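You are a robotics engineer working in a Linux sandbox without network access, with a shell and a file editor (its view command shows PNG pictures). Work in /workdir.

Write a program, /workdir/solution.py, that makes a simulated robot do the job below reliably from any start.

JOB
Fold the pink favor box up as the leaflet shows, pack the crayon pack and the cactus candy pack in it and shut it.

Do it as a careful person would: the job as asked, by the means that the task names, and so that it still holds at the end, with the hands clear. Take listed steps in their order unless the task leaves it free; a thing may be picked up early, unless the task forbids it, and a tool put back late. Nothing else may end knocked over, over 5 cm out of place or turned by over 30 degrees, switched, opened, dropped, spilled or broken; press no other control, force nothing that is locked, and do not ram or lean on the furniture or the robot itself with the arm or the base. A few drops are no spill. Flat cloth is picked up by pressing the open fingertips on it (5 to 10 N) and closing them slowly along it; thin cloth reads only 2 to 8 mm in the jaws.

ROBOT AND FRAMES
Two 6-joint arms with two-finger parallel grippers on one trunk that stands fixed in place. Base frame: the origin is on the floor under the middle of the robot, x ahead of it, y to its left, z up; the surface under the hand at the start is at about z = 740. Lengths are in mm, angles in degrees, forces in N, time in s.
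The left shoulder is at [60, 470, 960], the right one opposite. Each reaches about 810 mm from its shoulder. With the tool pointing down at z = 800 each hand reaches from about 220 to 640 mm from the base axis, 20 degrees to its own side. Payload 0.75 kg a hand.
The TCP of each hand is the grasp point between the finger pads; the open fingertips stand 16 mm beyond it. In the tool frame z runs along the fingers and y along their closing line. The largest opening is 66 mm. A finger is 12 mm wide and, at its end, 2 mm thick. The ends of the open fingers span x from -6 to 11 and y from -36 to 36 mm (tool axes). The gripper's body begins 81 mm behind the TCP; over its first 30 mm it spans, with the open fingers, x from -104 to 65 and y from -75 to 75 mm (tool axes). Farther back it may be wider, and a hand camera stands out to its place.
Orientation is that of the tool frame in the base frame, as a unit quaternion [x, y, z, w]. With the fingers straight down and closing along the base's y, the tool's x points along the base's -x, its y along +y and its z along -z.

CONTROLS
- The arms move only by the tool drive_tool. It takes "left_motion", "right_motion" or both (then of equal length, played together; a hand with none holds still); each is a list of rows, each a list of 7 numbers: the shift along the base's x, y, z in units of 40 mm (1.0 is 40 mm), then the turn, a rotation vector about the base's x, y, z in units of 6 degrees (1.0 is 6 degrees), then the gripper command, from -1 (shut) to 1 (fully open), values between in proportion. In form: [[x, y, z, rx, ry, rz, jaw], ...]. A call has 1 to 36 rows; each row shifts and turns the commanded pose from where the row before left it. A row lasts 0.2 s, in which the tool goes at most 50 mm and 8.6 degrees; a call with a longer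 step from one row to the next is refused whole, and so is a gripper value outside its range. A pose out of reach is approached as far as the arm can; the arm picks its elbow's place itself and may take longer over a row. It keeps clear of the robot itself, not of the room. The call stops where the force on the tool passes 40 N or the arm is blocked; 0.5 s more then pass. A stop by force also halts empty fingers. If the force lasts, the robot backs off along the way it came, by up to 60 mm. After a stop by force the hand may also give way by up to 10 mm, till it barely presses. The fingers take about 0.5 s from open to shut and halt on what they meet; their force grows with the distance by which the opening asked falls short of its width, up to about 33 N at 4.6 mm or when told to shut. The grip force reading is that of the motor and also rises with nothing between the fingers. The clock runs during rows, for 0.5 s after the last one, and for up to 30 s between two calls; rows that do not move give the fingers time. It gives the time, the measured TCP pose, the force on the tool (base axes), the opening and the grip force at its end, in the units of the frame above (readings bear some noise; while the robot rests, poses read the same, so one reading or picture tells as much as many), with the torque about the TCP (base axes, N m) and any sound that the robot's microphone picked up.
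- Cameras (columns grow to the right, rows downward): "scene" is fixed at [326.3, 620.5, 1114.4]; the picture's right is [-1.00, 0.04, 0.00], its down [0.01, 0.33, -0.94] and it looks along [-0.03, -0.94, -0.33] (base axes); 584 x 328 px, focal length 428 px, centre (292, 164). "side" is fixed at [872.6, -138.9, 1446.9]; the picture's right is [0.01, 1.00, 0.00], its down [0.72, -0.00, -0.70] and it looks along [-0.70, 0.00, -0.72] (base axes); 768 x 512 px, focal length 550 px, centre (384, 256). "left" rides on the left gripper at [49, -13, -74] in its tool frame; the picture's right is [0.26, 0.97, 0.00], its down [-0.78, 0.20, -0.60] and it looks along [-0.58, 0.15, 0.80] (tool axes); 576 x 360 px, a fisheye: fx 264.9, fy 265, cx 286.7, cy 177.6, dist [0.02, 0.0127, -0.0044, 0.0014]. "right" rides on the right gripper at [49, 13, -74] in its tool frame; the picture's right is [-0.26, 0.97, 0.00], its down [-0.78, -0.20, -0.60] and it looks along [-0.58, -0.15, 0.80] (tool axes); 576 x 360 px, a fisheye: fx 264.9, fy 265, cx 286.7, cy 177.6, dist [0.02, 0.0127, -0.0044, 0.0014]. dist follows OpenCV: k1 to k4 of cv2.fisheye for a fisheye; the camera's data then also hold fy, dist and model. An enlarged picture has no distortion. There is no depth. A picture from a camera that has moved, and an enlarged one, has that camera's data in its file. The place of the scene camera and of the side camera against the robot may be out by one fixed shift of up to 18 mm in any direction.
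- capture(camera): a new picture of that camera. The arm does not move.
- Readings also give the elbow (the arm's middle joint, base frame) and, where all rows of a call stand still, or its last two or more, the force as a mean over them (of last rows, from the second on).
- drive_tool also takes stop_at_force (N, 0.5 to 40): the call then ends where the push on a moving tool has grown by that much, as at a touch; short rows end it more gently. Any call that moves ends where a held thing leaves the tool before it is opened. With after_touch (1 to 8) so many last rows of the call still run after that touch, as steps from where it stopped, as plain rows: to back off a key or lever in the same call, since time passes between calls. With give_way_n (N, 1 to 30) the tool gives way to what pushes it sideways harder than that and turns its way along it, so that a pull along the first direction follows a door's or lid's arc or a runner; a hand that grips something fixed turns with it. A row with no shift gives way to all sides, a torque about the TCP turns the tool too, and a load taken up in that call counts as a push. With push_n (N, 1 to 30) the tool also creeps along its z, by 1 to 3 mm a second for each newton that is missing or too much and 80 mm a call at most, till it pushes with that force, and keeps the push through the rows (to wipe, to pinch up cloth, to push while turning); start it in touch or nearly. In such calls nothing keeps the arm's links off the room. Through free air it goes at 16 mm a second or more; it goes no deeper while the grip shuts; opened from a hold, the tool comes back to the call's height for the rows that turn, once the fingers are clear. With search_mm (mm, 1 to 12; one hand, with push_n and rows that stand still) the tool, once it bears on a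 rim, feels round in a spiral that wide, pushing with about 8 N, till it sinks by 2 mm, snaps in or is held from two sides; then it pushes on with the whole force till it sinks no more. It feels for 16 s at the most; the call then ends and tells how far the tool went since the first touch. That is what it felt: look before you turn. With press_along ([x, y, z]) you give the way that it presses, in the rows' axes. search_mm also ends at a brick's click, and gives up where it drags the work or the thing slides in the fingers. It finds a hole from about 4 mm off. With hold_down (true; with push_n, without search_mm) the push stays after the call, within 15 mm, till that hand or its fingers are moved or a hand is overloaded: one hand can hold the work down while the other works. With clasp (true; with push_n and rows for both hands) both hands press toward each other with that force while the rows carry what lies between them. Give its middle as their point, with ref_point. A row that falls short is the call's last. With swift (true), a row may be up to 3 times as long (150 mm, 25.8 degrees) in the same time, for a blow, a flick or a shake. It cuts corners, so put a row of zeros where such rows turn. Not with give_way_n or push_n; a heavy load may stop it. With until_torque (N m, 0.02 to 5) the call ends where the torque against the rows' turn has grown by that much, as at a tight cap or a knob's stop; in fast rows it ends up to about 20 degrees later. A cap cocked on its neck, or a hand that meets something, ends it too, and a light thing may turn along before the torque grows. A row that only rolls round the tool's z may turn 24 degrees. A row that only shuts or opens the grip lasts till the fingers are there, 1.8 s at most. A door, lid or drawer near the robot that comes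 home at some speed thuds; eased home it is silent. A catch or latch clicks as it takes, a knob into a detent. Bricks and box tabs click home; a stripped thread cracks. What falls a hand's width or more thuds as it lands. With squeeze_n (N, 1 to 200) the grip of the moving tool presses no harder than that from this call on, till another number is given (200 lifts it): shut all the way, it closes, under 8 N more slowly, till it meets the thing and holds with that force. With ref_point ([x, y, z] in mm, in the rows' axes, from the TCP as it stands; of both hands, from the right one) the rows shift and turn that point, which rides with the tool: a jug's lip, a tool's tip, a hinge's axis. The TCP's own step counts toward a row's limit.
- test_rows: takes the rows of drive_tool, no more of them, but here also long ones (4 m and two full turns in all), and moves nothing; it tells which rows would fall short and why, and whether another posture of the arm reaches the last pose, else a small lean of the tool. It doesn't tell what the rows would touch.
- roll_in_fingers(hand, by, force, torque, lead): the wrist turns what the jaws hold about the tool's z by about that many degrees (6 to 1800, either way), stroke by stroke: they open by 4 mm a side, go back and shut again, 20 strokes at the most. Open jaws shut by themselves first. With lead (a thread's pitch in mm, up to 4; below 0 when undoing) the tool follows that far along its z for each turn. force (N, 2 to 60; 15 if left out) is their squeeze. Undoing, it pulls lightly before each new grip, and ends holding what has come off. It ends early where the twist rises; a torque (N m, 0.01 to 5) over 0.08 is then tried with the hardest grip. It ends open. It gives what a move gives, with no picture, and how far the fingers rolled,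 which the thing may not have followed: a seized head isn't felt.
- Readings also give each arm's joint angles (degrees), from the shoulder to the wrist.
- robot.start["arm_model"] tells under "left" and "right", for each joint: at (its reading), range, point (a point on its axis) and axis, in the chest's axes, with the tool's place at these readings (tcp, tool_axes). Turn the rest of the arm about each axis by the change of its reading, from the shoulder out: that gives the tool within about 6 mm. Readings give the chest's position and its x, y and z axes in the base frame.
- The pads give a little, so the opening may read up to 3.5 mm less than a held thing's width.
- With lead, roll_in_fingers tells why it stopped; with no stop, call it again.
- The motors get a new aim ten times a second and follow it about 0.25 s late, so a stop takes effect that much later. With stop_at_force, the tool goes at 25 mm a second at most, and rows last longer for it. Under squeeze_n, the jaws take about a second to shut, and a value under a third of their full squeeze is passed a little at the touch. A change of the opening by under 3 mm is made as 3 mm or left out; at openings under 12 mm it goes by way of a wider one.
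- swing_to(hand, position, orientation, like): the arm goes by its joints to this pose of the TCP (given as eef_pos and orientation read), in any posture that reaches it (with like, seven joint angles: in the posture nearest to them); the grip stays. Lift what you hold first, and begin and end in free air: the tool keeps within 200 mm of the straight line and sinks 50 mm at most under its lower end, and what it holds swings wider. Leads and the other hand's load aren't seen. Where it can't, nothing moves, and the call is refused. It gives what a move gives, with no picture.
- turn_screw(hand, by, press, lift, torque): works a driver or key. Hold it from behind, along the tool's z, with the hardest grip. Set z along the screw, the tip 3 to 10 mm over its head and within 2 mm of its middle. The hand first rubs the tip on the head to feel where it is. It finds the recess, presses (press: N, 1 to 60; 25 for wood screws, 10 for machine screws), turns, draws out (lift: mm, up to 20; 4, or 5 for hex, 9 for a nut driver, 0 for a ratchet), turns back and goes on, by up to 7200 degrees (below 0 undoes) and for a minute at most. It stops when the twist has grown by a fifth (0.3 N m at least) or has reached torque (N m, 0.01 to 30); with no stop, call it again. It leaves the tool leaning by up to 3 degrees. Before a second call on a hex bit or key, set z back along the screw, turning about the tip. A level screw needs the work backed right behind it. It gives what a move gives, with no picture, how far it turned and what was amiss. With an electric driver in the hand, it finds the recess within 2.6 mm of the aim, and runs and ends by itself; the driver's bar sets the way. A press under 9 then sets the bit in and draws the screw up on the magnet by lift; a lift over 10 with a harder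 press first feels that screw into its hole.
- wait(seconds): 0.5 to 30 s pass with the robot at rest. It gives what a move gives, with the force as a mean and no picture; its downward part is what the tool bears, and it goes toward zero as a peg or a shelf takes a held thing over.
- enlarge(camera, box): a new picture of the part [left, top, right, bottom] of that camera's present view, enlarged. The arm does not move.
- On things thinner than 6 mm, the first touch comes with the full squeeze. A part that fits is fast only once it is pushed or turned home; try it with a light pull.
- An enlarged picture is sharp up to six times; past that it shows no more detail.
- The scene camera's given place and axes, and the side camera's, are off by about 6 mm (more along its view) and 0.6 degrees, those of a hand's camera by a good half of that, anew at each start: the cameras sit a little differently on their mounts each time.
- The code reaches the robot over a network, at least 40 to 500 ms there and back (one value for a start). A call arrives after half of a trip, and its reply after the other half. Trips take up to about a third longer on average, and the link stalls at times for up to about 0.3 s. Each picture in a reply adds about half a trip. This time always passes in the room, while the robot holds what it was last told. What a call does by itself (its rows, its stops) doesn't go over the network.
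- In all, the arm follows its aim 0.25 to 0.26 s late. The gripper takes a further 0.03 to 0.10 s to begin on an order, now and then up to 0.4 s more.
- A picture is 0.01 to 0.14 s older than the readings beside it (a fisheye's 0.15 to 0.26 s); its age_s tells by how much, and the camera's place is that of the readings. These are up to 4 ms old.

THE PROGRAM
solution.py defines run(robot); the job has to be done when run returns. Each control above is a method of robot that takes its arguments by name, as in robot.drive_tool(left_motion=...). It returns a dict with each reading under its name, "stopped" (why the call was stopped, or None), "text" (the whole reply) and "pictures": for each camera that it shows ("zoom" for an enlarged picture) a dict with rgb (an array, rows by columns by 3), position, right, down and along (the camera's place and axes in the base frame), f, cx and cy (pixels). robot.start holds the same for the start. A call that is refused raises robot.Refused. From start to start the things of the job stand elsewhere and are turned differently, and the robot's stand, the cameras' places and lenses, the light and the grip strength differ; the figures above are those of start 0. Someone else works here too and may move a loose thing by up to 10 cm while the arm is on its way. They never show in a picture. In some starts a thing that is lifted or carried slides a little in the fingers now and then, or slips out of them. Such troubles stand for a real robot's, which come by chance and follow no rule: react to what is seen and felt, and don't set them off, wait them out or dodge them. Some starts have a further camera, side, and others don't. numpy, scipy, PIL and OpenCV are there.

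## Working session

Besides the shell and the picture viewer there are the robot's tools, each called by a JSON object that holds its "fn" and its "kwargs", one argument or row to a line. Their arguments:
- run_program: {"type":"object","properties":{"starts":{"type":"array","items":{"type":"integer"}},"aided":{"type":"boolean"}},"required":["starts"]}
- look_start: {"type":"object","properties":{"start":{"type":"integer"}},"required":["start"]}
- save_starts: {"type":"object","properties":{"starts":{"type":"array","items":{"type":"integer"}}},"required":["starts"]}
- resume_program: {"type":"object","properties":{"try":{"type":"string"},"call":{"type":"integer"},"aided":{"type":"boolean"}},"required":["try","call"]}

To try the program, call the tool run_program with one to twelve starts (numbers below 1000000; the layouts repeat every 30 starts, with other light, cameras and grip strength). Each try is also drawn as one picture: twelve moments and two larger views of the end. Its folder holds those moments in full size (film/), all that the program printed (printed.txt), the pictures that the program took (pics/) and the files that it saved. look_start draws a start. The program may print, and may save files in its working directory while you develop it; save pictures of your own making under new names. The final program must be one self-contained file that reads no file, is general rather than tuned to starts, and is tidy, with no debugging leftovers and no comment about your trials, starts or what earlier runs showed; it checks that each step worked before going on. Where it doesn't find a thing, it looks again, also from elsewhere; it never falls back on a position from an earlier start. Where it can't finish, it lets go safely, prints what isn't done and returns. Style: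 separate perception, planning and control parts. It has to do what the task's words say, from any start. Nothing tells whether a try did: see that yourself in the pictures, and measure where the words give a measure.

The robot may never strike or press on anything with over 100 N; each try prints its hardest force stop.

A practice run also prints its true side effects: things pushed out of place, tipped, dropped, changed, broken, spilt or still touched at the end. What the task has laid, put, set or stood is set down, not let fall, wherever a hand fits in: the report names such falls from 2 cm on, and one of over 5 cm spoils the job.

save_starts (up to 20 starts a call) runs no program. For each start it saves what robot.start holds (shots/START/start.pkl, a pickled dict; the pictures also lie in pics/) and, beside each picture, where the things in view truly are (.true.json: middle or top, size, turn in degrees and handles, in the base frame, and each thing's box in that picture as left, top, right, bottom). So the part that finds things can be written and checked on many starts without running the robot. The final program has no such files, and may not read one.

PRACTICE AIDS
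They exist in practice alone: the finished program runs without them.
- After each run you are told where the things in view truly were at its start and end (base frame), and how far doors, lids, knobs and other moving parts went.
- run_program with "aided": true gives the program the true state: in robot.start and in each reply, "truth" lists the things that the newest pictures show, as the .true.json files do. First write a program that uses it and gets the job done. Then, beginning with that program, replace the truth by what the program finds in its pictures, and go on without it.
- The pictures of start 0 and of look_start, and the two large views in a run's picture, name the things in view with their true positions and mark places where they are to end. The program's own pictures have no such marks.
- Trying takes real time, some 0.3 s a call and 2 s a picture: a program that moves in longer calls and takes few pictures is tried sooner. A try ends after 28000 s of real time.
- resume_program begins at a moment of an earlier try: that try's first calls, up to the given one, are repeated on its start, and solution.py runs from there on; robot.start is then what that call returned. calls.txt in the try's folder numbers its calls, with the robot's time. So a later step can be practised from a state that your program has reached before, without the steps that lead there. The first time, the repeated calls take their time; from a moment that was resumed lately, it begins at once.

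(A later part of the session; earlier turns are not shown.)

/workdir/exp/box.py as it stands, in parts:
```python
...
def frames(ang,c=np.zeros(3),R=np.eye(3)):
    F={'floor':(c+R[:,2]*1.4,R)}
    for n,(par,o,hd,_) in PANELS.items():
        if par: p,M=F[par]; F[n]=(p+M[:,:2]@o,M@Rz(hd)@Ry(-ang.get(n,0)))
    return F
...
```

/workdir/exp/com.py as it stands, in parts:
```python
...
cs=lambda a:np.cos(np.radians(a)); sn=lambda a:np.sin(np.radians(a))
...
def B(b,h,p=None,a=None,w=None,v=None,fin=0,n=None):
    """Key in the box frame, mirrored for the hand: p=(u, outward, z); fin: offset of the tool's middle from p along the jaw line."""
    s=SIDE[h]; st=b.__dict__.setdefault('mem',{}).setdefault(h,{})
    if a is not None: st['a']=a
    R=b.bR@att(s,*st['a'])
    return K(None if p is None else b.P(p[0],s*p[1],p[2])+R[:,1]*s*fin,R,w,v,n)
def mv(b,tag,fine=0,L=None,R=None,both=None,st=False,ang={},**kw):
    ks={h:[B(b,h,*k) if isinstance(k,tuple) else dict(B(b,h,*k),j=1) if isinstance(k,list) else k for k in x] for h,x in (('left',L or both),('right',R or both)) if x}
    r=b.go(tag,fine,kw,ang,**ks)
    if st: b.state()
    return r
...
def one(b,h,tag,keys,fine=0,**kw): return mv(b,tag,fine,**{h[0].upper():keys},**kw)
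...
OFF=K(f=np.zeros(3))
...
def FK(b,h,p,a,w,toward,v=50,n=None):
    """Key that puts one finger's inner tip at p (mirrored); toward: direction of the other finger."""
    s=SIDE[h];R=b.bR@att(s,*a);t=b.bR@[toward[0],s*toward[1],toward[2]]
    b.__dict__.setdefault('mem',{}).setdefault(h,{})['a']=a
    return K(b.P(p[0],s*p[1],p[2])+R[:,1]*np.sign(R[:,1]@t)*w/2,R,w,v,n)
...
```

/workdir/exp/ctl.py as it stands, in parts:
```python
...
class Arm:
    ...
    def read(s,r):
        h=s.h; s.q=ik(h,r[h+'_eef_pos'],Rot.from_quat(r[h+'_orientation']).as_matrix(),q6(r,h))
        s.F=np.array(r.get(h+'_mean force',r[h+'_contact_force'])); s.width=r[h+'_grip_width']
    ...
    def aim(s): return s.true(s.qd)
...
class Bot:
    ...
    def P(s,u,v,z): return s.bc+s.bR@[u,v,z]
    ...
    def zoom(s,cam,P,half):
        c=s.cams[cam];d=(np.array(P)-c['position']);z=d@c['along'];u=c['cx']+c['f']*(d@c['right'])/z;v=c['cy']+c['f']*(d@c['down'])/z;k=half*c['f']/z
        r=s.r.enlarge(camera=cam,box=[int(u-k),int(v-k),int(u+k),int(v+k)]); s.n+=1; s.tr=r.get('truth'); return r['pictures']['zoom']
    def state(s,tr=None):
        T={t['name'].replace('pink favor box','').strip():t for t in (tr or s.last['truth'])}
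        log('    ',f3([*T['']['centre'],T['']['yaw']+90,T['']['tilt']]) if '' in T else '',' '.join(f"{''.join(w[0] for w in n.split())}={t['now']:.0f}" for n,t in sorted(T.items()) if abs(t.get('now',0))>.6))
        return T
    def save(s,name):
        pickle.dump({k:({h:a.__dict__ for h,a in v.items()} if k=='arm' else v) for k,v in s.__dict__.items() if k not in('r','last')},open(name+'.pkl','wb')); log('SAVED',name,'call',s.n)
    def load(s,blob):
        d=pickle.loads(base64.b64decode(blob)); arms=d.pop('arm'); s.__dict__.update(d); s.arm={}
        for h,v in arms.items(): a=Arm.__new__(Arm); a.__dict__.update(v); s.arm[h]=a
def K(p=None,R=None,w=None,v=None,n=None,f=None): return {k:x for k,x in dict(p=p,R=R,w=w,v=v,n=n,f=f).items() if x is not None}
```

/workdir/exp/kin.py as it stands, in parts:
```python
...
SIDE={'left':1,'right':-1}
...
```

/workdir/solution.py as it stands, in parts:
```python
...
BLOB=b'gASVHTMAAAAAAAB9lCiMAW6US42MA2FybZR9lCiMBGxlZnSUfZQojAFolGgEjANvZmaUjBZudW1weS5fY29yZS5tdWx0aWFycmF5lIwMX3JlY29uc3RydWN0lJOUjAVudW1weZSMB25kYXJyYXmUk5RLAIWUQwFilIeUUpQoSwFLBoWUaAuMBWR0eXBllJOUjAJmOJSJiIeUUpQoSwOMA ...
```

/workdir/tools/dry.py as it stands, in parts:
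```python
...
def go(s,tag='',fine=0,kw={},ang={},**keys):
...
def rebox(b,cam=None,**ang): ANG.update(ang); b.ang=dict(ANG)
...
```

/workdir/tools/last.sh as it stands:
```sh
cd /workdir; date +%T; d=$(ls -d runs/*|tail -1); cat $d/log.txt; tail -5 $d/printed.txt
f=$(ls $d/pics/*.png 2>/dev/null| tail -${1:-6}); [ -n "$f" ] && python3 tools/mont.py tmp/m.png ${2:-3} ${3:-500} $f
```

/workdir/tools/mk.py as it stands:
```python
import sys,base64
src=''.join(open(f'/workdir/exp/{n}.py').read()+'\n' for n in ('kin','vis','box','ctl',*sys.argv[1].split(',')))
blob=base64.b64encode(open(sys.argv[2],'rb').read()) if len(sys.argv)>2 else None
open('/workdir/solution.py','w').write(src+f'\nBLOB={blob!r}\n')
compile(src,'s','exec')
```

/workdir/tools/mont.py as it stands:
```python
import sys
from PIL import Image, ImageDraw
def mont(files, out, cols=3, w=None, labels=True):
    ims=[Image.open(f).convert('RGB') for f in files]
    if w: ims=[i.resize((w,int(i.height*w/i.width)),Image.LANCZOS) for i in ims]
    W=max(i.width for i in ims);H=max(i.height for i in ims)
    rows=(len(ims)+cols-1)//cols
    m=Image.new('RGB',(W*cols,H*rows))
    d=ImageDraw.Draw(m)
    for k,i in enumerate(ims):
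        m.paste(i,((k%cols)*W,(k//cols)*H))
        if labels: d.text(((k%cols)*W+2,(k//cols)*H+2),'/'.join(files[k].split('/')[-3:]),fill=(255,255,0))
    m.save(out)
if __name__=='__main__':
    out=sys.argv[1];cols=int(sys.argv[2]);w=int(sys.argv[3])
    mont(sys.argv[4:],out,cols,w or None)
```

```bash
cd /workdir
cat > exp/e34.py <<'E'
WA=(70,0,90)
def wing(b,h,z=116):
    e=h[0]+'lw';P=lambda u,v,w,sp=60:FK(b,h,(u,v,z),WA,w,(1,0,0),sp)
    b.go('w0',-1,**{h:[P(82,150,1,120),P(80,110,1,100)]})
    b.go('w1',ang={e:65},**{h:[P(45,106,25),P(24,92,46)]}); b.state()
    b.go('w2',ang={e:140},**{h:[P(20,74,50),P(26,58,42),P(34,50,32)]}); b.state()
    b.go('w3',ang={e:170},**{h:[P(54,50,0),K(n=2)]}); b.state()
def run(robot):
    b=Bot(robot); b.load(BLOB); rebox(b,back=89,front=89,rlw=10,low=90,lwt=90,liw=90,lbe=90,rfe=90,lfe=90,rbe=90,row=90,rwt=90,riw=90)
    a=b.arm['right']; a.P=a.P.copy(); a.P[12:15,12:15]+=np.eye(3)*100
    mv(b,'ready',1,L=[[(56,170,125),WA,50]],R=[((-10,110,110),),[(30,190,130),WA,0],((80,170,120),)])
    one(b,'left','grip',[((56,150,116),),((56.5,50,116),None,None,90),K(w=0),K(n=2)],st=1)
    wing(b,'right'); b.save('w1')
    one(b,'left','rel',[K(w=40),((56.5,150,116),)],st=1)
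    wing(b,'left')
    mv(b,'rel',both=[((40,52,116),None,56,60),((34,100,116),None,66,80),((34,150,125),)],ang=dict(llw=90,rlw=90)); rebox(b); b.save('wings')
    b.zoom('scene',b.P(20,0,100),150); b.state(b.tr)
E
python3 tools/mk.py com,e34 runs/050_start19/sides.pkl; python3 tools/dry.py -v
```

```text
ready l:12,33,109,87,66,-143 r:15,34,109,92,60,-142 r.rail/tuck=6
grip l:27,39,99,96,56,-138 l.fing/lid=-1 l.fing/llw=0
w0 r:23,37,103,97,55,-139 l.fing/lid=-1 l.fing/llw=0
w1 r:27,34,109,102,53,-143 l.fing/lid=-1 l.fing/llw=0
w2 r:32,37,102,104,49,-139 l.fing/lid=-1 l.fing/llw=0
w3 r:32,38,101,103,49,-139 r.fing/rlw=-1 l.fing/lid=-1 r.fing/lid=-1 l.fing/llw=0
rel l:15,35,107,89,65,-144 r.fing/rlw=-1 r.fing/lid=-1
w0 l:19,39,98,90,62,-138 r.fing/rlw=-1 r.fing/lid=-1
w1 l:23,36,105,95,60,-142 r.fing/rlw=-1 r.fing/lid=-1
w2 l:28,38,100,97,56,-139 r.fing/rlw=-1 r.fing/lid=-1
w3 l:28,38,99,97,56,-139 l.fing/llw=-1 r.fing/rlw=-1 r.fing/lid=-1 l.fing/lid=-1
rel l:15,31,113,90,64,-146 r:20,29,118,99,57,-147 l.fing/lid=-1 r.fing/lid=-1 l.fing/llw=0 r.fing/rlw=0
```

{"fn": "resume_program", "kwargs": {
  "try": "050_start19",
  "call": 154,
  "aided": true
}}

```text
start 19: the program ran to its end; ended at 395 s after 13 calls; force stops 0; side effects: none; picture: runs/051_start19/film.png
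truly, at the start (base frame, mm): pink favor box middle [346.0, -62.0, 741.0], turned -110.0 degrees; crayon pack middle [344.0, 274.0, 749.0], turned 87.0 degrees; pink favor box inside top [349.0, -63.0, 743.0], turned -110.0 degrees; cactus candy pack middle [588.0, -273.0, 750.0], turned 172.0 degrees; pink favor box left inner wall middle [408.0, 104.0, 741.0], turned to 0.0 degrees (shut 90.0, open 0.0); pink favor box left wall top middle [397.0, 76.0, 741.0], turned to 0.0 degrees (shut 90.0, open 0.0); pink favor box left outer wall middle [386.0, 47.0, 741.0], turned to -0.0 degrees (shut 90.0, open 0.0); pink favor box left front ear middle [307.0, 70.0, 741.0], turned to -0.0 degrees (shut 90.0, open 0.0); pink favor box left back ear middle [462.0, 12.0, 741.0], turned to 0.0 degrees (shut 90.0, open 0.0); pink favor box right outer wall middle [305.0, -170.0, 741.0], turned to -0.0 degrees (shut 90.0, open 0.0); pink favor box right wall top middle [294.0, -199.0, 741.0], turned to 0.0 degrees (shut 90.0, open 0.0); pink favor box right back ear middle [385.0, -194.0, 741.0], turned to 0.0 degrees (shut 90.0, open 0.0); pink favor box right inner wall middle [284.0, -228.0, 741.0], turned to 0.0 degrees (shut 90.0, open 0.0); pink favor box right front ear middle [230.0, -136.0, 741.0], turned to -0.0 degrees (shut 90.0, open 0.0); pink favor box back wall middle [425.0, -91.0, 741.0], turned to -0.0 degrees (shut 90.0, open 0.0); pink favor box front wall middle [267.0, -32.0, 741.0], turned to 0.0 degrees (shut 90.0, open 0.0)
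truly, at the end (base frame, mm): pink favor box middle [400.0, 13.0, 741.0], turned -92.0 degrees; crayon pack middle [344.0, 274.0, 749.0], turned 87.0 degrees; pink favor box inside top [404.0, 13.0, 743.0], turned -92.0 degrees; cactus candy pack middle [588.0, -273.0, 750.0], turned 172.0 degrees; pink favor box left lid wing middle [439.0, 88.0, 853.0], turned to 92.4 degrees (shut 90.0, open 0.0); pink favor box right lid wing middle [434.0, -61.0, 853.0], turned to 103.2 degrees (shut 90.0, open 0.0); pink favor box left wall top middle [403.0, 98.0, 797.0], turned to 88.8 degrees (shut 90.0, open 0.0); pink favor box right wall top middle [397.0, -72.0, 797.0], turned to 86.4 degrees (shut 90.0, open 0.0); pink favor box left outer wall middle [403.0, 102.0, 769.0], turned to 89.5 degrees (shut 90.0, open 0.0); pink favor box left back ear middle [435.0, 97.0, 768.0], turned to 89.5 degrees (shut 90.0, open 0.0); pink favor box left inner wall middle [403.0, 95.0, 770.0], turned to 90.4 degrees (shut 90.0, open 0.0); pink favor box right outer wall middle [397.0, -75.0, 769.0], turned to 89.5 degrees (shut 90.0, open 0.0); pink favor box right back ear middle [428.0, -73.0, 768.0], turned to 89.6 degrees (shut 90.0, open 0.0); pink favor box right inner wall middle [397.0, -68.0, 770.0], turned to 92.9 degrees (shut 90.0, open 0.0); pink favor box left front ear middle [371.0, 99.0, 768.0], turned to 89.5 degrees (shut 90.0, open 0.0); pink favor box right front ear middle [365.0, -71.0, 768.0], turned to 89.5 degrees (shut 90.0, open 0.0)
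truly, parts that move: pink favor box left inner wall turns from 90 (shut) to 0 (open) degrees: 0 at the start, 0 to 90.4 on the way, 90.4 at the end; pink favor box left wall top turns from 90 (shut) to 0 (open) degrees: 0 at the start, 0 to 90.2 on the way, 88.8 at the end; pink favor box left outer wall turns from 90 (shut) to 0 (open) degrees: -0 at the start, -0 to 90.5 on the way, 89.5 at the end; pink favor box left front ear turns from 90 (shut) to 0 (open) degrees: -0 at the start, -0 to 90 on the way, 89.5 at the end; pink favor box left back ear turns from 90 (shut) to 0 (open) degrees: 0 at the start, 0 to 90 on the way, 89.5 at the end; pink favor box right outer wall turns from 90 (shut) to 0 (open) degrees: -0 at the start, -0 to 90.6 on the way, 89.5 at the end; pink favor box right wall top turns from 90 (shut) to 0 (open) degrees: 0 at the start, 0 to 98.3 on the way, 86.4 at the end; pink favor box right back ear turns from 90 (shut) to 0 (open) degrees: 0 at the start, 0 to 103.4 on the way, 89.6 at the end
```

```bash
sh /workdir/tools/last.sh 1 1 500
```

```text
18:25:26
     385,11,741,-2,0 bw=89 fw=89 llw=-1 low=90 lwt=89 l=-1 rbe=90 rfe=90 riw=93 rlw=8 row=90 rwt=86
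#155 ready l 55,168,124 e -1,-2,-0 F 0,-1,4 w 48.7
#155 ready r 80,-172,121 e 0,-2,1 F -9,-4,4 w 0.0
#156 grip l 60,49,116 e 3,-1,0 F -9,4,4 w 1.7
     392,9,741,-1,0 bw=90 lbe=90 lfe=90 liw=90 llw=-1 low=90 lwt=89 rbe=90 rlw=8 rwt=86
#157 w0 r 80,-109,120 e -0,1,4 F -8,-5,4 w 0.0
#158 w1 r 54,-94,122 e 7,-2,6 F 11,1,-7 w 44.7
     386,12,742,-5,0 lbe=90 liw=90 llw=-1 low=90 lwt=89 rbe=90 riw=93 rlw=58 row=90 rwt=86
#159 w2 r 52,-50,121 e 2,-0,5 F -9,-8,4 w 32.8
     393,9,742,-1,0 lbe=90 liw=90 llw=-1 low=90 lwt=89 rbe=90 riw=93 rlw=136 row=90 rwt=86
#160 w3 r 57,-51,121 e 3,-1,5 F -6,-7,4 w 5.5
     390,11,742,-3,0 lbe=90 liw=90 llw=-1 low=90 lwt=89 rbe=90 riw=93 rlw=172 row=90 rwt=86
SAVED w1 call 160
#161 rel l 57,149,116 e 1,-1,1 F 8,-4,-6 w 40.0
     390,12,742,-4,0 bw=90 lbe=90 llw=-1 lwt=89 rbe=90 rfe=90 riw=93 rlw=172 row=90 rwt=86
#162 w0 l 82,109,116 e 1,-1,-0 F -10,3,4 w 0.0
#163 w1 l 53,97,116 e 6,5,0 F 12,1,-7 w 44.9
     384,9,742,2,0 bw=90 lbe=90 llw=46 low=90 lwt=89 rbe=90 riw=93 rlw=172 row=90 rwt=86
#164 w2 l 52,52,114 e 2,2,-2 F -9,7,3 w 33.1
     393,14,742,-6,0 lbe=90 liw=90 llw=134 low=90 lwt=89 rbe=90 riw=93 rlw=172 row=90 rwt=86
#165 w3 l 56,51,115 e 2,1,-1 F -10,7,5 w 5.5
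     389,12,742,-2,0 lbe=90 liw=90 llw=172 low=90 lwt=89 rbe=90 riw=93 rlw=172 row=90 rwt=86
#166 rel l 35,149,126 e 1,-1,1 F 9,-3,-6 w 63.5
#166 rel r 35,-145,137 e 1,5,12 F 8,5,-7 w 65.8
     400,13,741,-2,0 lbe=90 lfe=90 liw=90 llw=92 low=90 lwt=89 rbe=90 rfe=90 riw=93 rlw=103 row=90 rwt=86
SAVED wings call 166
     400,13,741,-2,0 lbe=90 lfe=90 liw=90 llw=92 low=90 lwt=89 rbe=90 rfe=90 riw=93 rlw=103 row=90 rwt=86
```

```bash
cd /workdir
cat > exp/e35.py <<'E'
def TK(b,lid,tuck,w=0,v=56,sp=70,a=17,inc=15):
    p,M=frames(dict(back=90,lid=lid,tuck=tuck))['tuck']; z=M[:,1]*cs(inc)+M[:,0]*sn(inc); x=M[:,0]*cs(inc)-M[:,1]*sn(inc)
    return K(b.P(*(p+M@[a,-56,0]-z*(v-56))),b.bR@np.c_[x,np.cross(z,x),z],w,sp)
def run(robot):
    b=Bot(robot); b.load(BLOB); rebox(b,back=89,front=89,rlw=103,llw=92,low=90,lwt=90,liw=90,lbe=90,rfe=90,lfe=90,rbe=90,row=90,rwt=90,riw=90)
    mv(b,'ready',1,L=[[(-40,170,130),(25,0,90),0]],R=[((40,170,170),),dict(TK(b,0,0,24,130,150),j=1)])
    b.go('in',-1,right=[TK(b,0,0,24)]); b.state()
    b.go('grip',right=[K(w=0),K(n=2)]); b.state()
    for ks in (((12,30),(25,60)),((40,90),(52,112)),((62,116),),((72,108),)):
        b.go('roll',ang=dict(lid=ks[-1][0],tuck=ks[-1][1]),right=[TK(b,*k) for k in ks]); b.state()
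        b.zoom('scene',b.P(0,0,90),150); b.state(b.tr)
    b.save('tucked'); rebox(b)
    mv(b,'onlid',-1,L=[((-30,25,120),),((-30,15,86),None,None,60)],st=1)
    p,R=b.arm['right'].aim()
    b.go('rel',right=[K(w=14),K(n=1),K(p-R[:,2]*50,v=60),K(p-R[:,2]*90+30*Z)]); b.state()
    mv(b,'down',L=[((-30,15,60),None,None,40)],st=1,ang=dict(lid=90,tuck=90))
    b.go('press',left=[K(f=-15*Z)]); b.state()
    mv(b,'off',L=[OFF,((-30,25,120),),((-30,130,130),)],st=1)
    b.zoom('scene',b.P(0,0,50),130); b.state(b.tr); b.save('shut')
    b.zoom('side',b.P(0,0,50),130); b.state(b.tr)
E
python3 tools/mk.py com,e35 runs/051_start19/wings.pkl; python3 tools/dry.py -v
```

```text
ready l:32,11,115,32,44,-84 r:21,48,104,118,89,24 
in r:29,48,96,126,81,28 
grip r:29,48,96,126,81,28 r.fing/tuck=-1 r.fing/lid=-1
roll r:30,44,100,106,77,-51 r.fing/tuck=-1 r.fing/lid=-1 r.fing/rlw=0
roll r:35,36,114,114,58,-137 r.fing/rlw=-1 r.fing/lid=-1 r.fing/tuck=-1
roll r:37,37,117,121,56,-157 r.fing/rlw=-1 r.fing/tuck=-1 r.fing/lid=-1
roll r:38,40,118,124,58,-163 r.fing/rlw=-1 r.fing/tuck=-1 r.fing/lid=-0
onlid l:48,32,89,27,42,-65 r.fing/rlw=-1 r.fing/tuck=-1 r.fing/lid=-0
rel r:25,26,131,111,62,-160 r.fing/rlw=-1 r.fing/lid=-1
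down l:48,34,90,29,39,-67 
press l:48,34,90,29,39,-67 
off l:36,15,107,31,45,-78 
```

{"fn": "resume_program", "kwargs": {
  "try": "051_start19",
  "call": 166,
  "aided": true
}}

```text
start 19: the program ran to its end; ended at 431 s after 19 calls; force stops 0; side effects: favor box lid is still touched; favor box flap is still touched; picture: runs/052_start19/film.png
truly, at the start (base frame, mm): pink favor box middle [346.0, -62.0, 741.0], turned -110.0 degrees; crayon pack middle [344.0, 274.0, 749.0], turned 87.0 degrees; pink favor box inside top [349.0, -63.0, 743.0], turned -110.0 degrees; cactus candy pack middle [588.0, -273.0, 750.0], turned 172.0 degrees; pink favor box left inner wall middle [408.0, 104.0, 741.0], turned to 0.0 degrees (shut 90.0, open 0.0); pink favor box left wall top middle [397.0, 76.0, 741.0], turned to 0.0 degrees (shut 90.0, open 0.0); pink favor box left outer wall middle [386.0, 47.0, 741.0], turned to -0.0 degrees (shut 90.0, open 0.0); pink favor box left front ear middle [307.0, 70.0, 741.0], turned to -0.0 degrees (shut 90.0, open 0.0); pink favor box left back ear middle [462.0, 12.0, 741.0], turned to 0.0 degrees (shut 90.0, open 0.0); pink favor box right outer wall middle [305.0, -170.0, 741.0], turned to -0.0 degrees (shut 90.0, open 0.0); pink favor box right wall top middle [294.0, -199.0, 741.0], turned to 0.0 degrees (shut 90.0, open 0.0); pink favor box right back ear middle [385.0, -194.0, 741.0], turned to 0.0 degrees (shut 90.0, open 0.0); pink favor box right inner wall middle [284.0, -228.0, 741.0], turned to 0.0 degrees (shut 90.0, open 0.0); pink favor box right front ear middle [230.0, -136.0, 741.0], turned to -0.0 degrees (shut 90.0, open 0.0); pink favor box back wall middle [425.0,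 -91.0, 741.0], turned to -0.0 degrees (shut 90.0, open 0.0); pink favor box front wall middle [267.0, -32.0, 741.0], turned to 0.0 degrees (shut 90.0, open 0.0)
truly, at the end (base frame, mm): pink favor box middle [387.0, 25.0, 836.0], turned -91.0 degrees; crayon pack middle [344.0, 274.0, 749.0], turned 87.0 degrees; cactus candy pack middle [588.0, -273.0, 750.0], turned 172.0 degrees; pink favor box tuck flap middle [349.0, -160.0, 816.0], turned to 6.7 degrees (shut 90.0, open 0.0); pink favor box right lid wing middle [355.0, -89.0, 896.0], turned to 103.9 degrees (shut 90.0, open 0.0); pink favor box lid middle [336.0, -83.0, 824.0], turned to 8.8 degrees (shut 90.0, open 0.0); pink favor box right wall top middle [385.0, -39.0, 915.0], turned to 86.4 degrees (shut 90.0, open 0.0); pink favor box right inner wall middle [386.0, -12.0, 914.0], turned to 92.9 degrees (shut 90.0, open 0.0); pink favor box left lid wing middle [356.0, -73.0, 748.0], turned to 91.6 degrees (shut 90.0, open 0.0); pink favor box right outer wall middle [386.0, -12.0, 921.0], turned to 89.5 degrees (shut 90.0, open 0.0); pink favor box back wall middle [330.0, -1.0, 833.0], turned to 90.0 degrees (shut 90.0, open 0.0); pink favor box right front ear middle [418.0, -11.0, 917.0], turned to 89.5 degrees (shut 90.0, open 0.0); pink favor box front wall middle [443.0, -4.0, 833.0], turned to 89.5 degrees (shut 90.0, open 0.0); pink favor box left wall top middle [386.0, -21.0, 745.0], turned to 88.5 degrees (shut 90.0, open 0.0); pink favor box left inner wall middle [386.0, 5.0, 752.0], turned to 90.8 degrees (shut 90.0, open 0.0); pink favor box left outer wall middle [386.0, 6.0, 745.0], turned to 89.5 degrees (shut 90.0, open 0.0)
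truly, parts that move: pink favor box left inner wall turns from 90 (shut) to 0 (open) degrees: 0 at the start, 0 to 90.8 on the way, 90.8 at the end; pink favor box left wall top turns from 90 (shut) to 0 (open) degrees: 0 at the start, 0 to 88.8 on the way, 88.5 at the end; pink favor box left outer wall turns from 90 (shut) to 0 (open) degrees: -0 at the start, -0 to 90.5 on the way, 89.5 at the end; pink favor box left front ear turns from 90 (shut) to 0 (open) degrees: -0 at the start, -0 to -0 on the way, -0 at the end; pink favor box left back ear turns from 90 (shut) to 0 (open) degrees: 0 at the start, 0 to 0 on the way, 0 at the end; pink favor box right outer wall turns from 90 (shut) to 0 (open) degrees: -0 at the start, -0 to 89.5 on the way, 89.5 at the end; pink favor box right wall top turns from 90 (shut) to 0 (open) degrees: 0 at the start, 0 to 86.4 on the way, 86.4 at the end; pink favor box right back ear turns from 90 (shut) to 0 (open) degrees: 0 at the start, 0 to 0 on the way, 0 at the end
```

```bash
sh /workdir/tools/last.sh 6 3 420
```

```text
18:30:21
     400,13,741,-2,0 bw=90 fw=89 liw=90 llw=92 low=90 lwt=89 riw=93 rlw=103 row=90 rwt=86
#168 ready (8.5) l -39,171,129 e 1,1,-1 F 1,-1,4 w 0.0
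#168 ready (8.5) r 57,-129,165 e 1,-1,1 F -4,-2,5 w 25.2
#169 in r 57,-56,178 e 1,-0,-5 F -8,-5,3 w 25.2
     400,13,741,-2,0 bw=90 fw=89 liw=90 llw=92 low=90 lwt=89 riw=93 rlw=103 row=90 rwt=86
#170 grip r 57,-56,184 e 1,-0,1 F -8,-5,5 w 1.7
     403,18,750,-2,2 bw=90 fw=89 liw=90 llw=92 low=90 lwt=89 riw=93 rlw=103 row=90 rwt=86
#171 roll r -6,-52,156 e 1,4,-1 F 9,4,-8 w 1.7
     545,11,796,0,69 bw=91 fw=89 liw=90 llw=92 low=90 lwt=89 l=7 riw=93 rlw=103 row=90 rwt=86 tf=9
     545,11,796,0,69 bw=91 fw=89 liw=90 llw=92 low=90 lwt=89 l=7 riw=93 rlw=103 row=90 rwt=86 tf=9
#173 roll r -34,-53,109 e 1,3,2 F 8,4,-8 w 1.7
     497,16,969,-2,145 bw=91 fw=89 liw=90 llw=92 low=90 lwt=89 l=8 riw=93 rlw=103 row=90 rwt=86 tf=10
     497,16,969,-2,145 bw=91 fw=89 liw=90 llw=92 low=90 lwt=89 l=8 riw=93 rlw=103 row=90 rwt=86 tf=10
#175 roll r -41,-54,92 e 0,2,1 F 3,1,3 w 1.7
     456,16,981,-2,159 bw=91 fw=89 liw=90 llw=92 low=90 lwt=89 l=8 riw=93 rlw=103 row=90 rwt=86 tf=10
     456,16,981,-2,159 bw=91 fw=89 liw=90 llw=92 low=90 lwt=89 l=8 riw=93 rlw=103 row=90 rwt=86 tf=10
#177 roll r -48,-53,76 e -1,3,3 F 3,1,3 w 1.7
     444,18,968,-2,161 bw=91 fw=89 liw=90 llw=92 low=90 lwt=89 l=8 riw=93 rlw=103 row=90 rwt=86 tf=10
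     444,18,968,-2,161 bw=91 fw=89 liw=90 llw=92 low=90 lwt=89 l=8 riw=93 rlw=103 row=90 rwt=86 tf=10
SAVED tucked call 178
     444,18,968,-2,161 bw=91 fw=89 liw=90 llw=92 low=90 lwt=89 l=8 riw=93 rlw=103 row=90 rwt=86 tf=10
#179 onlid l -10,24,98 e 20,9,12 F -4,18,12 w 0.0
     471,-53,940,-14,144 bw=90 fw=89 liw=91 llw=117 low=90 lwt=89 l=14 riw=93 rlw=146 row=90 rwt=86 tf=17
#180 rel r -92,-146,131 e -1,4,4 F 7,5,-9 w 12.8
     458,-46,949,-3,137 bw=90 fw=89 liw=91 llw=92 low=90 lwt=89 l=10 riw=93 rlw=167 row=90 rwt=86 tf=9
#181 down l -38,14,53 e -8,-1,-7 F 1,6,6 w 0.0
     454,-44,924,-4,126 bw=90 fw=89 liw=91 llw=92 low=90 lwt=89 l=20 riw=93 rlw=163 row=90 rwt=86 tf=9
#182 press l -43,27,31 e -13,12,-28 F 3,7,5 w 0.0
     450,-42,901,-2,117 bw=90 fw=89 liw=91 llw=92 low=90 lwt=89 l=26 riw=93 rlw=161 row=90 rwt=86 tf=8
#183 off l -31,128,128 e -1,-2,-2 F 11,-7,-3 w 0.0
     387,25,836,0,96 bw=90 fw=90 liw=91 llw=92 low=90 lwt=88 l=9 riw=93 rlw=104 row=90 rwt=86 tf=7
     387,25,836,0,96 bw=90 fw=90 liw=91 llw=92 low=90 lwt=88 l=9 riw=93 rlw=104 row=90 rwt=86 tf=7
SAVED shut call 184
     387,25,836,-1,96 bw=90 fw=90 liw=91 llw=92 low=90 lwt=88 l=9 rfe=90 riw=93 rlw=104 row=90 rwt=86 tf=7
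```

View /workdir/tmp/m.png

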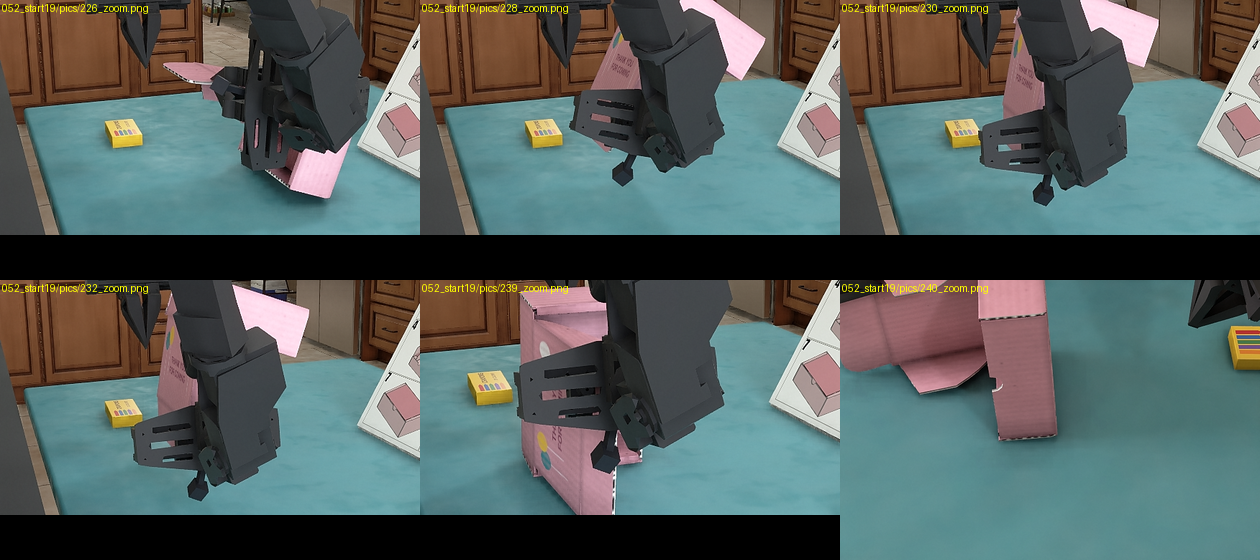

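```bash
cd /workdir
cat >> exp/com.py <<'E'
WA=(70,0,90)
def wing(b,h,z=116,zp=116):
    e=h[0]+'lw';P=lambda u,v,w,sp=60,z=z:FK(b,h,(u,v,z),WA,w,(1,0,0),sp)
    b.go('w0',-1,**{h:[P(82,150,1,120),P(80,110,1,100)]})
    b.go('w2',ang={e:140},**{h:[P(45,106,25),P(24,92,46),P(20,74,50),P(26,58,42),P(34,50,32,z=zp)]}); b.state()
    b.go('w3',ang={e:170},**{h:[P(54,50,0,z=zp),K(n=2)]}); b.state()
def PK(b,h,name,a,lid,tuck=0,w=0,v=52,inc=15,n=None,sp=70,off=0,v0=52):
    s=SIDE[h];p,M=frames(dict(back=90,lid=lid,tuck=tuck))[name]; z=-s*M[:,1]*cs(inc)+M[:,0]*sn(inc); x=(M[:,0]*cs(inc)+s*M[:,1]*sn(inc))*np.sign(inc)
    return K(b.P(*(p+M@[a,s*v0,off]-z*(v-v0))),b.bR@np.c_[x,np.cross(z,x),z],w,sp,n)
E
cat > exp/e36.py <<'E'
def run(robot):
    b=Bot(robot); b.load(BLOB); rebox(b,back=89,front=89,rlw=172,llw=0,low=90,lwt=90,liw=90,lbe=90,rfe=90,lfe=90,rbe=90,row=90,rwt=90,riw=90)
    one(b,'left','rel',[K(w=40),((56.5,150,116),)],st=1)
    wing(b,'left',128,134)
    mv(b,'rel',R=[((44,52,116),None,50,60),((40,100,128),None,66,80),((40,150,145),)],ang=dict(rlw=100)); rebox(b)
    T=lambda l,t,w=0,v=52,**k:PK(b,'right','tuck',19,l,t,w,v,**k)
    L=lambda l,w=0,v=50,**k:PK(b,'left','lid',77.5,l,0,w,v,-20,off=2.5,v0=50,**k)
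    b.go('ready',1,right=[dict(T(0,0,24,130,sp=150),j=1)])
    b.go('in',1,right=[T(0,0,24)]); b.state()
    b.go('grip',right=[K(w=0),K(n=2)]); b.state(); b.save('both')
    for ks in (((12,30),(25,60)),((40,90),(52,116)),((62,118),),((71,110),)):
        b.go('roll',ang=dict(lid=ks[-1][0],tuck=ks[-1][1]),right=[T(*k,n=6) for k in ks],left=[L(k[0],n=6) for k in ks]); b.state()
    b.zoom('side',b.P(0,0,70),130); b.state(b.tr)
    b.save('tucked'); rebox(b)
    b.go('rel',right=[K(w=14),K(n=1),T(71,110,14,110),B(b,'right',(-40,130,130),(50,0,90),0)]); b.state()
    b.zoom('scene',b.P(0,0,70),130); b.state(b.tr)
    mv(b,'onlid',-1,R=[((-30,35,125),(25,0,90)),((-30,15,88),None,None,60)],st=1)
    b.go('rel',left=[K(w=16),K(n=1),L(71,16,130)],ang=dict(llw=100)); b.state()
    b.zoom('side',b.P(0,0,70),130); b.state(b.tr)
    mv(b,'down',R=[((-30,15,60),None,None,40)],st=1,ang=dict(lid=90,tuck=90))
    b.go('press',right=[K(f=-15*Z)]); b.state()
    mv(b,'off',R=[OFF,((-30,25,120),),((-30,130,160),)],st=1)
    b.zoom('scene',b.P(0,0,50),130); b.state(b.tr); b.save('shut')
    b.zoom('side',b.P(0,0,50),130); b.state(b.tr)
E
python3 tools/mk.py com,e36 runs/051_start19/w1.pkl; python3 tools/dry.py -v
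```

```text
rel l:15,35,107,89,65,-144 r.fing/lid=-1 r.fing/rlw=-1
w0 l:19,37,98,89,62,-136 r.fing/lid=-1 r.fing/rlw=-1
w2 l:28,36,100,96,56,-137 r.fing/lid=-1 r.fing/rlw=-1
w3 l:28,36,99,95,56,-136 l.fing/llw=-1 r.fing/lid=-1 r.fing/rlw=-1 l.fing/lid=-1
rel r:20,26,117,96,57,-142 l.fing/llw=-1 r.fing/lid=-1 l.fing/lid=-1 r.fing/rlw=1
ready r:21,46,108,119,90,22 l.fing/llw=-1 l.fing/lid=-1
in r:30,46,100,127,82,26 l.fing/llw=-1 l.fing/lid=-1
grip r:30,46,100,127,82,26 r.fing/tuck=-1 l.fing/llw=-1 l.fing/lid=-1 r.fing/lid=-1
roll r:31,42,103,107,77,-54 l:32,32,113,115,52,-177 l.J6=1 l.fing/llw=-1 l.fing/lid=-1 r.fing/tuck=-1 r.fing/lid=-0
roll r:37,35,117,118,57,-144 l:37,35,123,137,59,138 l.jump=-356 l.J6=-1 l.fing/llw=-1 l.fing/lid=-1 r.fing/rlw=-1
roll r:39,37,120,125,57,-162 l:38,38,124,143,65,123 l.fing/lid=-1 l.fing/llw=-1 r.fing/rlw=-1 r.fing/lid=-1 r.fing/tuck=-1
roll r:40,39,120,127,58,-166 l:39,42,124,147,71,111 l.fing/lid=-1 l.fing/llw=-1 r.fing/rlw=-1 r.fing/lid=-1 r.fing/tuck=-1
rel r:34,13,126,84,35,-124 l.fing/llw=-1 r.fing/rlw=-1 l.fing/lid=-1 r.fing/lid=-1
onlid r:52,33,89,24,37,-53 l.fing/llw=-1 l.fing/lid=-1
rel l:29,39,138,138,79,106 l.fing/lid=1 l.fing/tuck=1
down r:52,35,89,26,34,-55 
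press r:52,35,89,26,34,-55 
off r:42,11,108,26,42,-63 
```

```bash
cd /workdir; python3 - <<'E'
s=open('exp/com.py').read()
s=s.replace("def wing(b,h,z=116,zp=116):","def wing(b,h,z=116,zp=116,WA=WA):").replace("[P(82,150,1,120),","[dict(P(82,150,1,120),j=1),").replace("*np.sign(inc)","")
open('exp/com.py','w').write(s)
s=open('exp/e36.py').read()
s=s.replace("wing(b,'left',128,134)","wing(b,'left',128,134,(70,0,-90))")
open('exp/e36.py','w').write(s)
E
python3 tools/mk.py com,e36 runs/051_start19/w1.pkl; python3 tools/dry.py -v | cut -c1-170
```

```text
rel l:15,35,107,89,65,-144 r.fing/lid=-1 r.fing/rlw=-1
w0 l:19,37,98,89,62,44 r.fing/lid=-1 r.fing/rlw=-1
w2 l:28,36,100,96,56,43 r.fing/lid=-1 r.fing/rlw=-1
w3 l:28,36,99,95,56,44 l.fing/lid=-1 l.fing/llw=-1 r.fing/lid=-1 r.fing/rlw=-1
rel r:20,26,117,96,57,-142 l.fing/lid=-1 r.fing/lid=-1 l.fing/llw=-1 r.fing/rlw=1
ready r:21,46,108,119,90,22 l.fing/lid=-1 l.fing/llw=-1
in r:30,46,100,127,82,26 l.fing/lid=-1 l.fing/llw=-1
grip r:30,46,100,127,82,26 l.fing/lid=-1 r.fing/tuck=-1 l.fing/llw=-1 r.fing/lid=-1
roll r:31,42,103,107,77,-54 l:32,32,113,115,52,3 l.fing/llw=-1 l.fing/lid=-1 r.fing/tuck=-1 r.fing/lid=-0 r.fing/rlw=0
roll r:37,35,117,118,57,-144 l:37,35,123,137,59,-42 l.fing/llw=-1 l.fing/lid=-1 r.fing/rlw=-1 r.fing/tuck=-1 r.fing/lid=-1
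roll r:39,37,120,125,57,-162 l:38,38,124,143,65,-57 l.fing/lid=-1 l.fing/llw=-1 r.fing/rlw=-1 l.fing/tuck=-1 r.fing/lid=-1
roll r:40,39,120,127,58,-166 l:39,42,124,147,71,-69 l.fing/lid=-1 l.fing/llw=-1 r.fing/rlw=-1 l.fing/tuck=-1 r.fing/lid=-1
rel r:34,13,126,84,35,-124 l.fing/llw=-1 l.fing/lid=-1 r.fing/rlw=-1 r.fing/lid=-1 l.fing/tuck=-0
onlid r:52,33,89,24,37,-53 l.fing/llw=-1 l.fing/lid=-1 l.fing/tuck=-0
rel l:29,39,138,138,79,-74 l.fing/tuck=-1 l.fing/lid=1
down r:52,35,89,26,34,-55 
press r:52,35,89,26,34,-55 
off r:42,11,108,26,42,-63 
```

```bash
cd /workdir; sed -i "s/128,134,/122,128,/; s/77.5/71.5/; s/71,110/70,110/g; s/L(71,/L(70,/" exp/e36.py; python3 tools/mk.py com,e36 runs/051_start19/w1.pkl; python3 tools/dry.py | cut -c1-170 | tail -7; ls runs | tail -2
```

```text
grip r:30,46,100,127,82,26 l.fing/lid=-1 l.fing/llw=-1 r.fing/tuck=-1 r.fing/lid=-1
roll r:31,42,103,107,77,-54 l:32,33,113,115,52,2 l.fing/lid=-1 l.fing/llw=-1 r.fing/tuck=-1 r.fing/lid=-0 r.fing/rlw=0
roll r:37,35,117,118,57,-144 l:36,36,122,137,60,-42 l.fing/lid=-1 l.fing/llw=-1 r.fing/rlw=-1 r.fing/tuck=-1 r.fing/lid=-1
roll r:39,37,120,125,57,-162 l:38,39,123,142,65,-56 l.fing/lid=-1 l.fing/llw=-1 r.fing/rlw=-1 r.fing/lid=-1 r.fing/tuck=-1
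roll r:39,39,120,126,58,-164 l:38,42,123,146,70,-67 l.fing/llw=-1 r.fing/rlw=-1 l.fing/lid=-1 r.fing/lid=-1 r.fing/tuck=-1
rel r:34,13,126,84,35,-124 l.fing/llw=-1 r.fing/rlw=-1 l.fing/lid=-1 r.fing/lid=-1
onlid r:52,33,89,24,37,-53 l.fing/llw=-1 l.fing/lid=-1
051_start19
052_start19
```

{"fn": "resume_program", "kwargs": {
  "try": "051_start19",
  "call": 160,
  "aided": true
}}

```text
start 19: the program ran to its end; ended at 424 s after 15 calls; force stops 1, the hardest at 40 N; side effects: favor box flap is still touched; favor box left dust is still touched; favor box right roll is still touched; picture: runs/053_start19/film.png
truly, at the start (base frame, mm): pink favor box middle [346.0, -62.0, 741.0], turned -110.0 degrees; crayon pack middle [344.0, 274.0, 749.0], turned 87.0 degrees; pink favor box inside top [349.0, -63.0, 743.0], turned -110.0 degrees; cactus candy pack middle [588.0, -273.0, 750.0], turned 172.0 degrees; pink favor box left inner wall middle [408.0, 104.0, 741.0], turned to 0.0 degrees (shut 90.0, open 0.0); pink favor box left wall top middle [397.0, 76.0, 741.0], turned to 0.0 degrees (shut 90.0, open 0.0); pink favor box left outer wall middle [386.0, 47.0, 741.0], turned to -0.0 degrees (shut 90.0, open 0.0); pink favor box left front ear middle [307.0, 70.0, 741.0], turned to -0.0 degrees (shut 90.0, open 0.0); pink favor box left back ear middle [462.0, 12.0, 741.0], turned to 0.0 degrees (shut 90.0, open 0.0); pink favor box right outer wall middle [305.0, -170.0, 741.0], turned to -0.0 degrees (shut 90.0, open 0.0); pink favor box right wall top middle [294.0, -199.0, 741.0], turned to 0.0 degrees (shut 90.0, open 0.0); pink favor box right back ear middle [385.0, -194.0, 741.0], turned to 0.0 degrees (shut 90.0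, open 0.0); pink favor box right inner wall middle [284.0, -228.0, 741.0], turned to 0.0 degrees (shut 90.0, open 0.0); pink favor box right front ear middle [230.0, -136.0, 741.0], turned to -0.0 degrees (shut 90.0, open 0.0); pink favor box back wall middle [425.0, -91.0, 741.0], turned to -0.0 degrees (shut 90.0, open 0.0); pink favor box front wall middle [267.0, -32.0, 741.0], turned to 0.0 degrees (shut 90.0, open 0.0)
truly, at the end (base frame, mm): pink favor box middle [433.0, 9.0, 782.0], turned -79.0 degrees; crayon pack middle [344.0, 274.0, 749.0], turned 87.0 degrees; pink favor box inside top [436.0, 11.0, 785.0], turned -79.0 degrees; cactus candy pack middle [588.0, -273.0, 750.0], turned 172.0 degrees; pink favor box left lid wing middle [383.0, 111.0, 833.0], turned to -8.6 degrees (shut 90.0, open 0.0); pink favor box left wall top middle [392.0, 97.0, 813.0], turned to 95.9 degrees (shut 90.0, open 0.0); pink favor box right lid wing middle [418.0, -56.0, 846.0], turned to 103.0 degrees (shut 90.0, open 0.0); pink favor box right front ear middle [410.0, -78.0, 810.0], turned to 89.5 degrees (shut 90.0, open 0.0); pink favor box tuck flap middle [348.0, 1.0, 823.0], turned to 79.2 degrees (shut 90.0, open 0.0); pink favor box lid middle [403.0, 18.0, 850.0], turned to 67.8 degrees (shut 90.0, open 0.0); pink favor box right inner wall middle [436.0, -66.0, 824.0], turned to 92.9 degrees (shut 90.0, open 0.0); pink favor box left inner wall middle [405.0, 90.0, 790.0], turned to 83.4 degrees (shut 90.0, open 0.0); pink favor box right outer wall middle [438.0, -73.0, 825.0], turned to 89.5 degrees (shut 90.0, open 0.0); pink favor box left outer wall middle [404.0, 97.0, 789.0], turned to 89.4 degrees (shut 90.0, open 0.0); pink favor box front wall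 middle [371.0, -3.0, 783.0], turned to 89.5 degrees (shut 90.0, open 0.0); pink favor box back wall middle [470.0, 27.0, 829.0], turned to 91.4 degrees (shut 90.0, open 0.0)
truly, parts that move: pink favor box left inner wall turns from 90 (shut) to 0 (open) degrees: 0 at the start, 0 to 90.4 on the way, 83.4 at the end; pink favor box left wall top turns from 90 (shut) to 0 (open) degrees: 0 at the start, 0 to 96.6 on the way, 95.9 at the end; pink favor box left outer wall turns from 90 (shut) to 0 (open) degrees: -0 at the start, -0 to 89.5 on the way, 89.4 at the end; pink favor box left front ear turns from 90 (shut) to 0 (open) degrees: -0 at the start, -0 to -0 on the way, -0 at the end; pink favor box left back ear turns from 90 (shut) to 0 (open) degrees: 0 at the start, 0 to 0 on the way, 0 at the end; pink favor box right outer wall turns from 90 (shut) to 0 (open) degrees: -0 at the start, -0 to 89.5 on the way, 89.5 at the end; pink favor box right wall top turns from 90 (shut) to 0 (open) degrees: 0 at the start, 0 to 86.4 on the way, 86.4 at the end; pink favor box right back ear turns from 90 (shut) to 0 (open) degrees: 0 at the start, 0 to 0 on the way, 0 at the end
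```

```bash
sh /workdir/tools/last.sh 6 3 420
```

```text
18:43:39
     390,11,742,-3,0 bw=90 fw=89 liw=90 llw=-1 low=90 lwt=89 riw=93 rlw=172 row=90 rwt=86
#161 rel l 57,149,116 e 0,-1,0 F 9,-4,-7 w 40.0
     390,12,742,-4,0 bw=90 fw=89 liw=90 llw=-1 low=90 lwt=89 riw=93 rlw=172 row=90 rwt=86
#162 w0 l 82,110,122 e 1,-0,0 F -10,3,3 w 0.0
#163 w2 l 59,59,128 e 9,9,0 F -5,9,3 w 31.9
     379,4,742,6,0 bw=90 fw=89 liw=90 llw=13 low=90 lwt=89 riw=93 rlw=172 row=90 rwt=86
#164 w3 l 58,53,128 e 4,3,-0 F -8,5,4 w 0.0
     383,10,742,2,0 bw=90 fw=89 liw=90 llw=11 low=90 lwt=89 riw=93 rlw=172 row=90 rwt=86
#165 rel r 43,-145,158 e 3,5,13 F 8,5,-6 w 65.8
     385,14,741,6,0 bw=90 fw=89 liw=90 llw=7 low=90 lwt=89 riw=93 rlw=103 row=90 rwt=86
#167 ready (8.3) r 59,-128,167 e 2,-1,2 F -1,-1,4 w 23.8
#169 in (2.4) r 65,-50,186 e 8,2,1 F -4,-3,1 w 23.8
     386,13,741,7,0 bw=90 fw=89 liw=90 llw=7 low=90 lwt=89 riw=93 rlw=103 row=90 rwt=86
#170 grip r 63,-49,185 e 7,3,0 F -5,-3,2 w 2.3
     387,12,743,10,1 bw=90 fw=89 liw=90 llw=7 low=90 lwt=89 riw=93 rlw=103 row=90 rwt=86
SAVED both call 170
#171 roll r -11,-47,155 e -2,5,-2 F 10,4,-1 w 2.0
#171 roll l 27,50,125 e 3,0,5 F 8,-5,-4 w 0.0
     394,18,744,12,1 bw=91 fw=89 liw=90 llw=14 low=90 lwt=89 l=30 riw=93 rlw=103 row=90 rwt=86 tf=51
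#172 roll r -34,-49,107 e -0,3,2 F 7,2,-1 w 2.6
#172 roll l 1,48,107 e 3,-2,9 F -1,4,13 w 0.0
     421,12,776,15,20 bw=91 fw=90 liw=83 llw=-8 low=89 lwt=96 l=68 riw=93 rlw=102 row=90 rwt=86 tf=79
#173 roll r -33,-53,102 e 7,-1,13 F 1,-7,13 w 4.1
#173 roll l -4,45,111 e 4,-5,23 F -4,8,26 w 0.0
     422,10,775,14,20 bw=91 fw=90 liw=83 llw=-7 low=89 lwt=97 l=68 riw=93 rlw=102 row=90 rwt=86 tf=83
  !! roll {'stopped': 'stopped in row 9 (left hand): the force on the tool passed its limit at 40 N (the readings are from after the stop); the commanded pose is now the measured one'}
     433,9,782,11,27 bw=91 fw=90 liw=83 llw=-9 low=89 lwt=96 l=68 riw=93 rlw=103 row=90 rwt=86 tf=79
```

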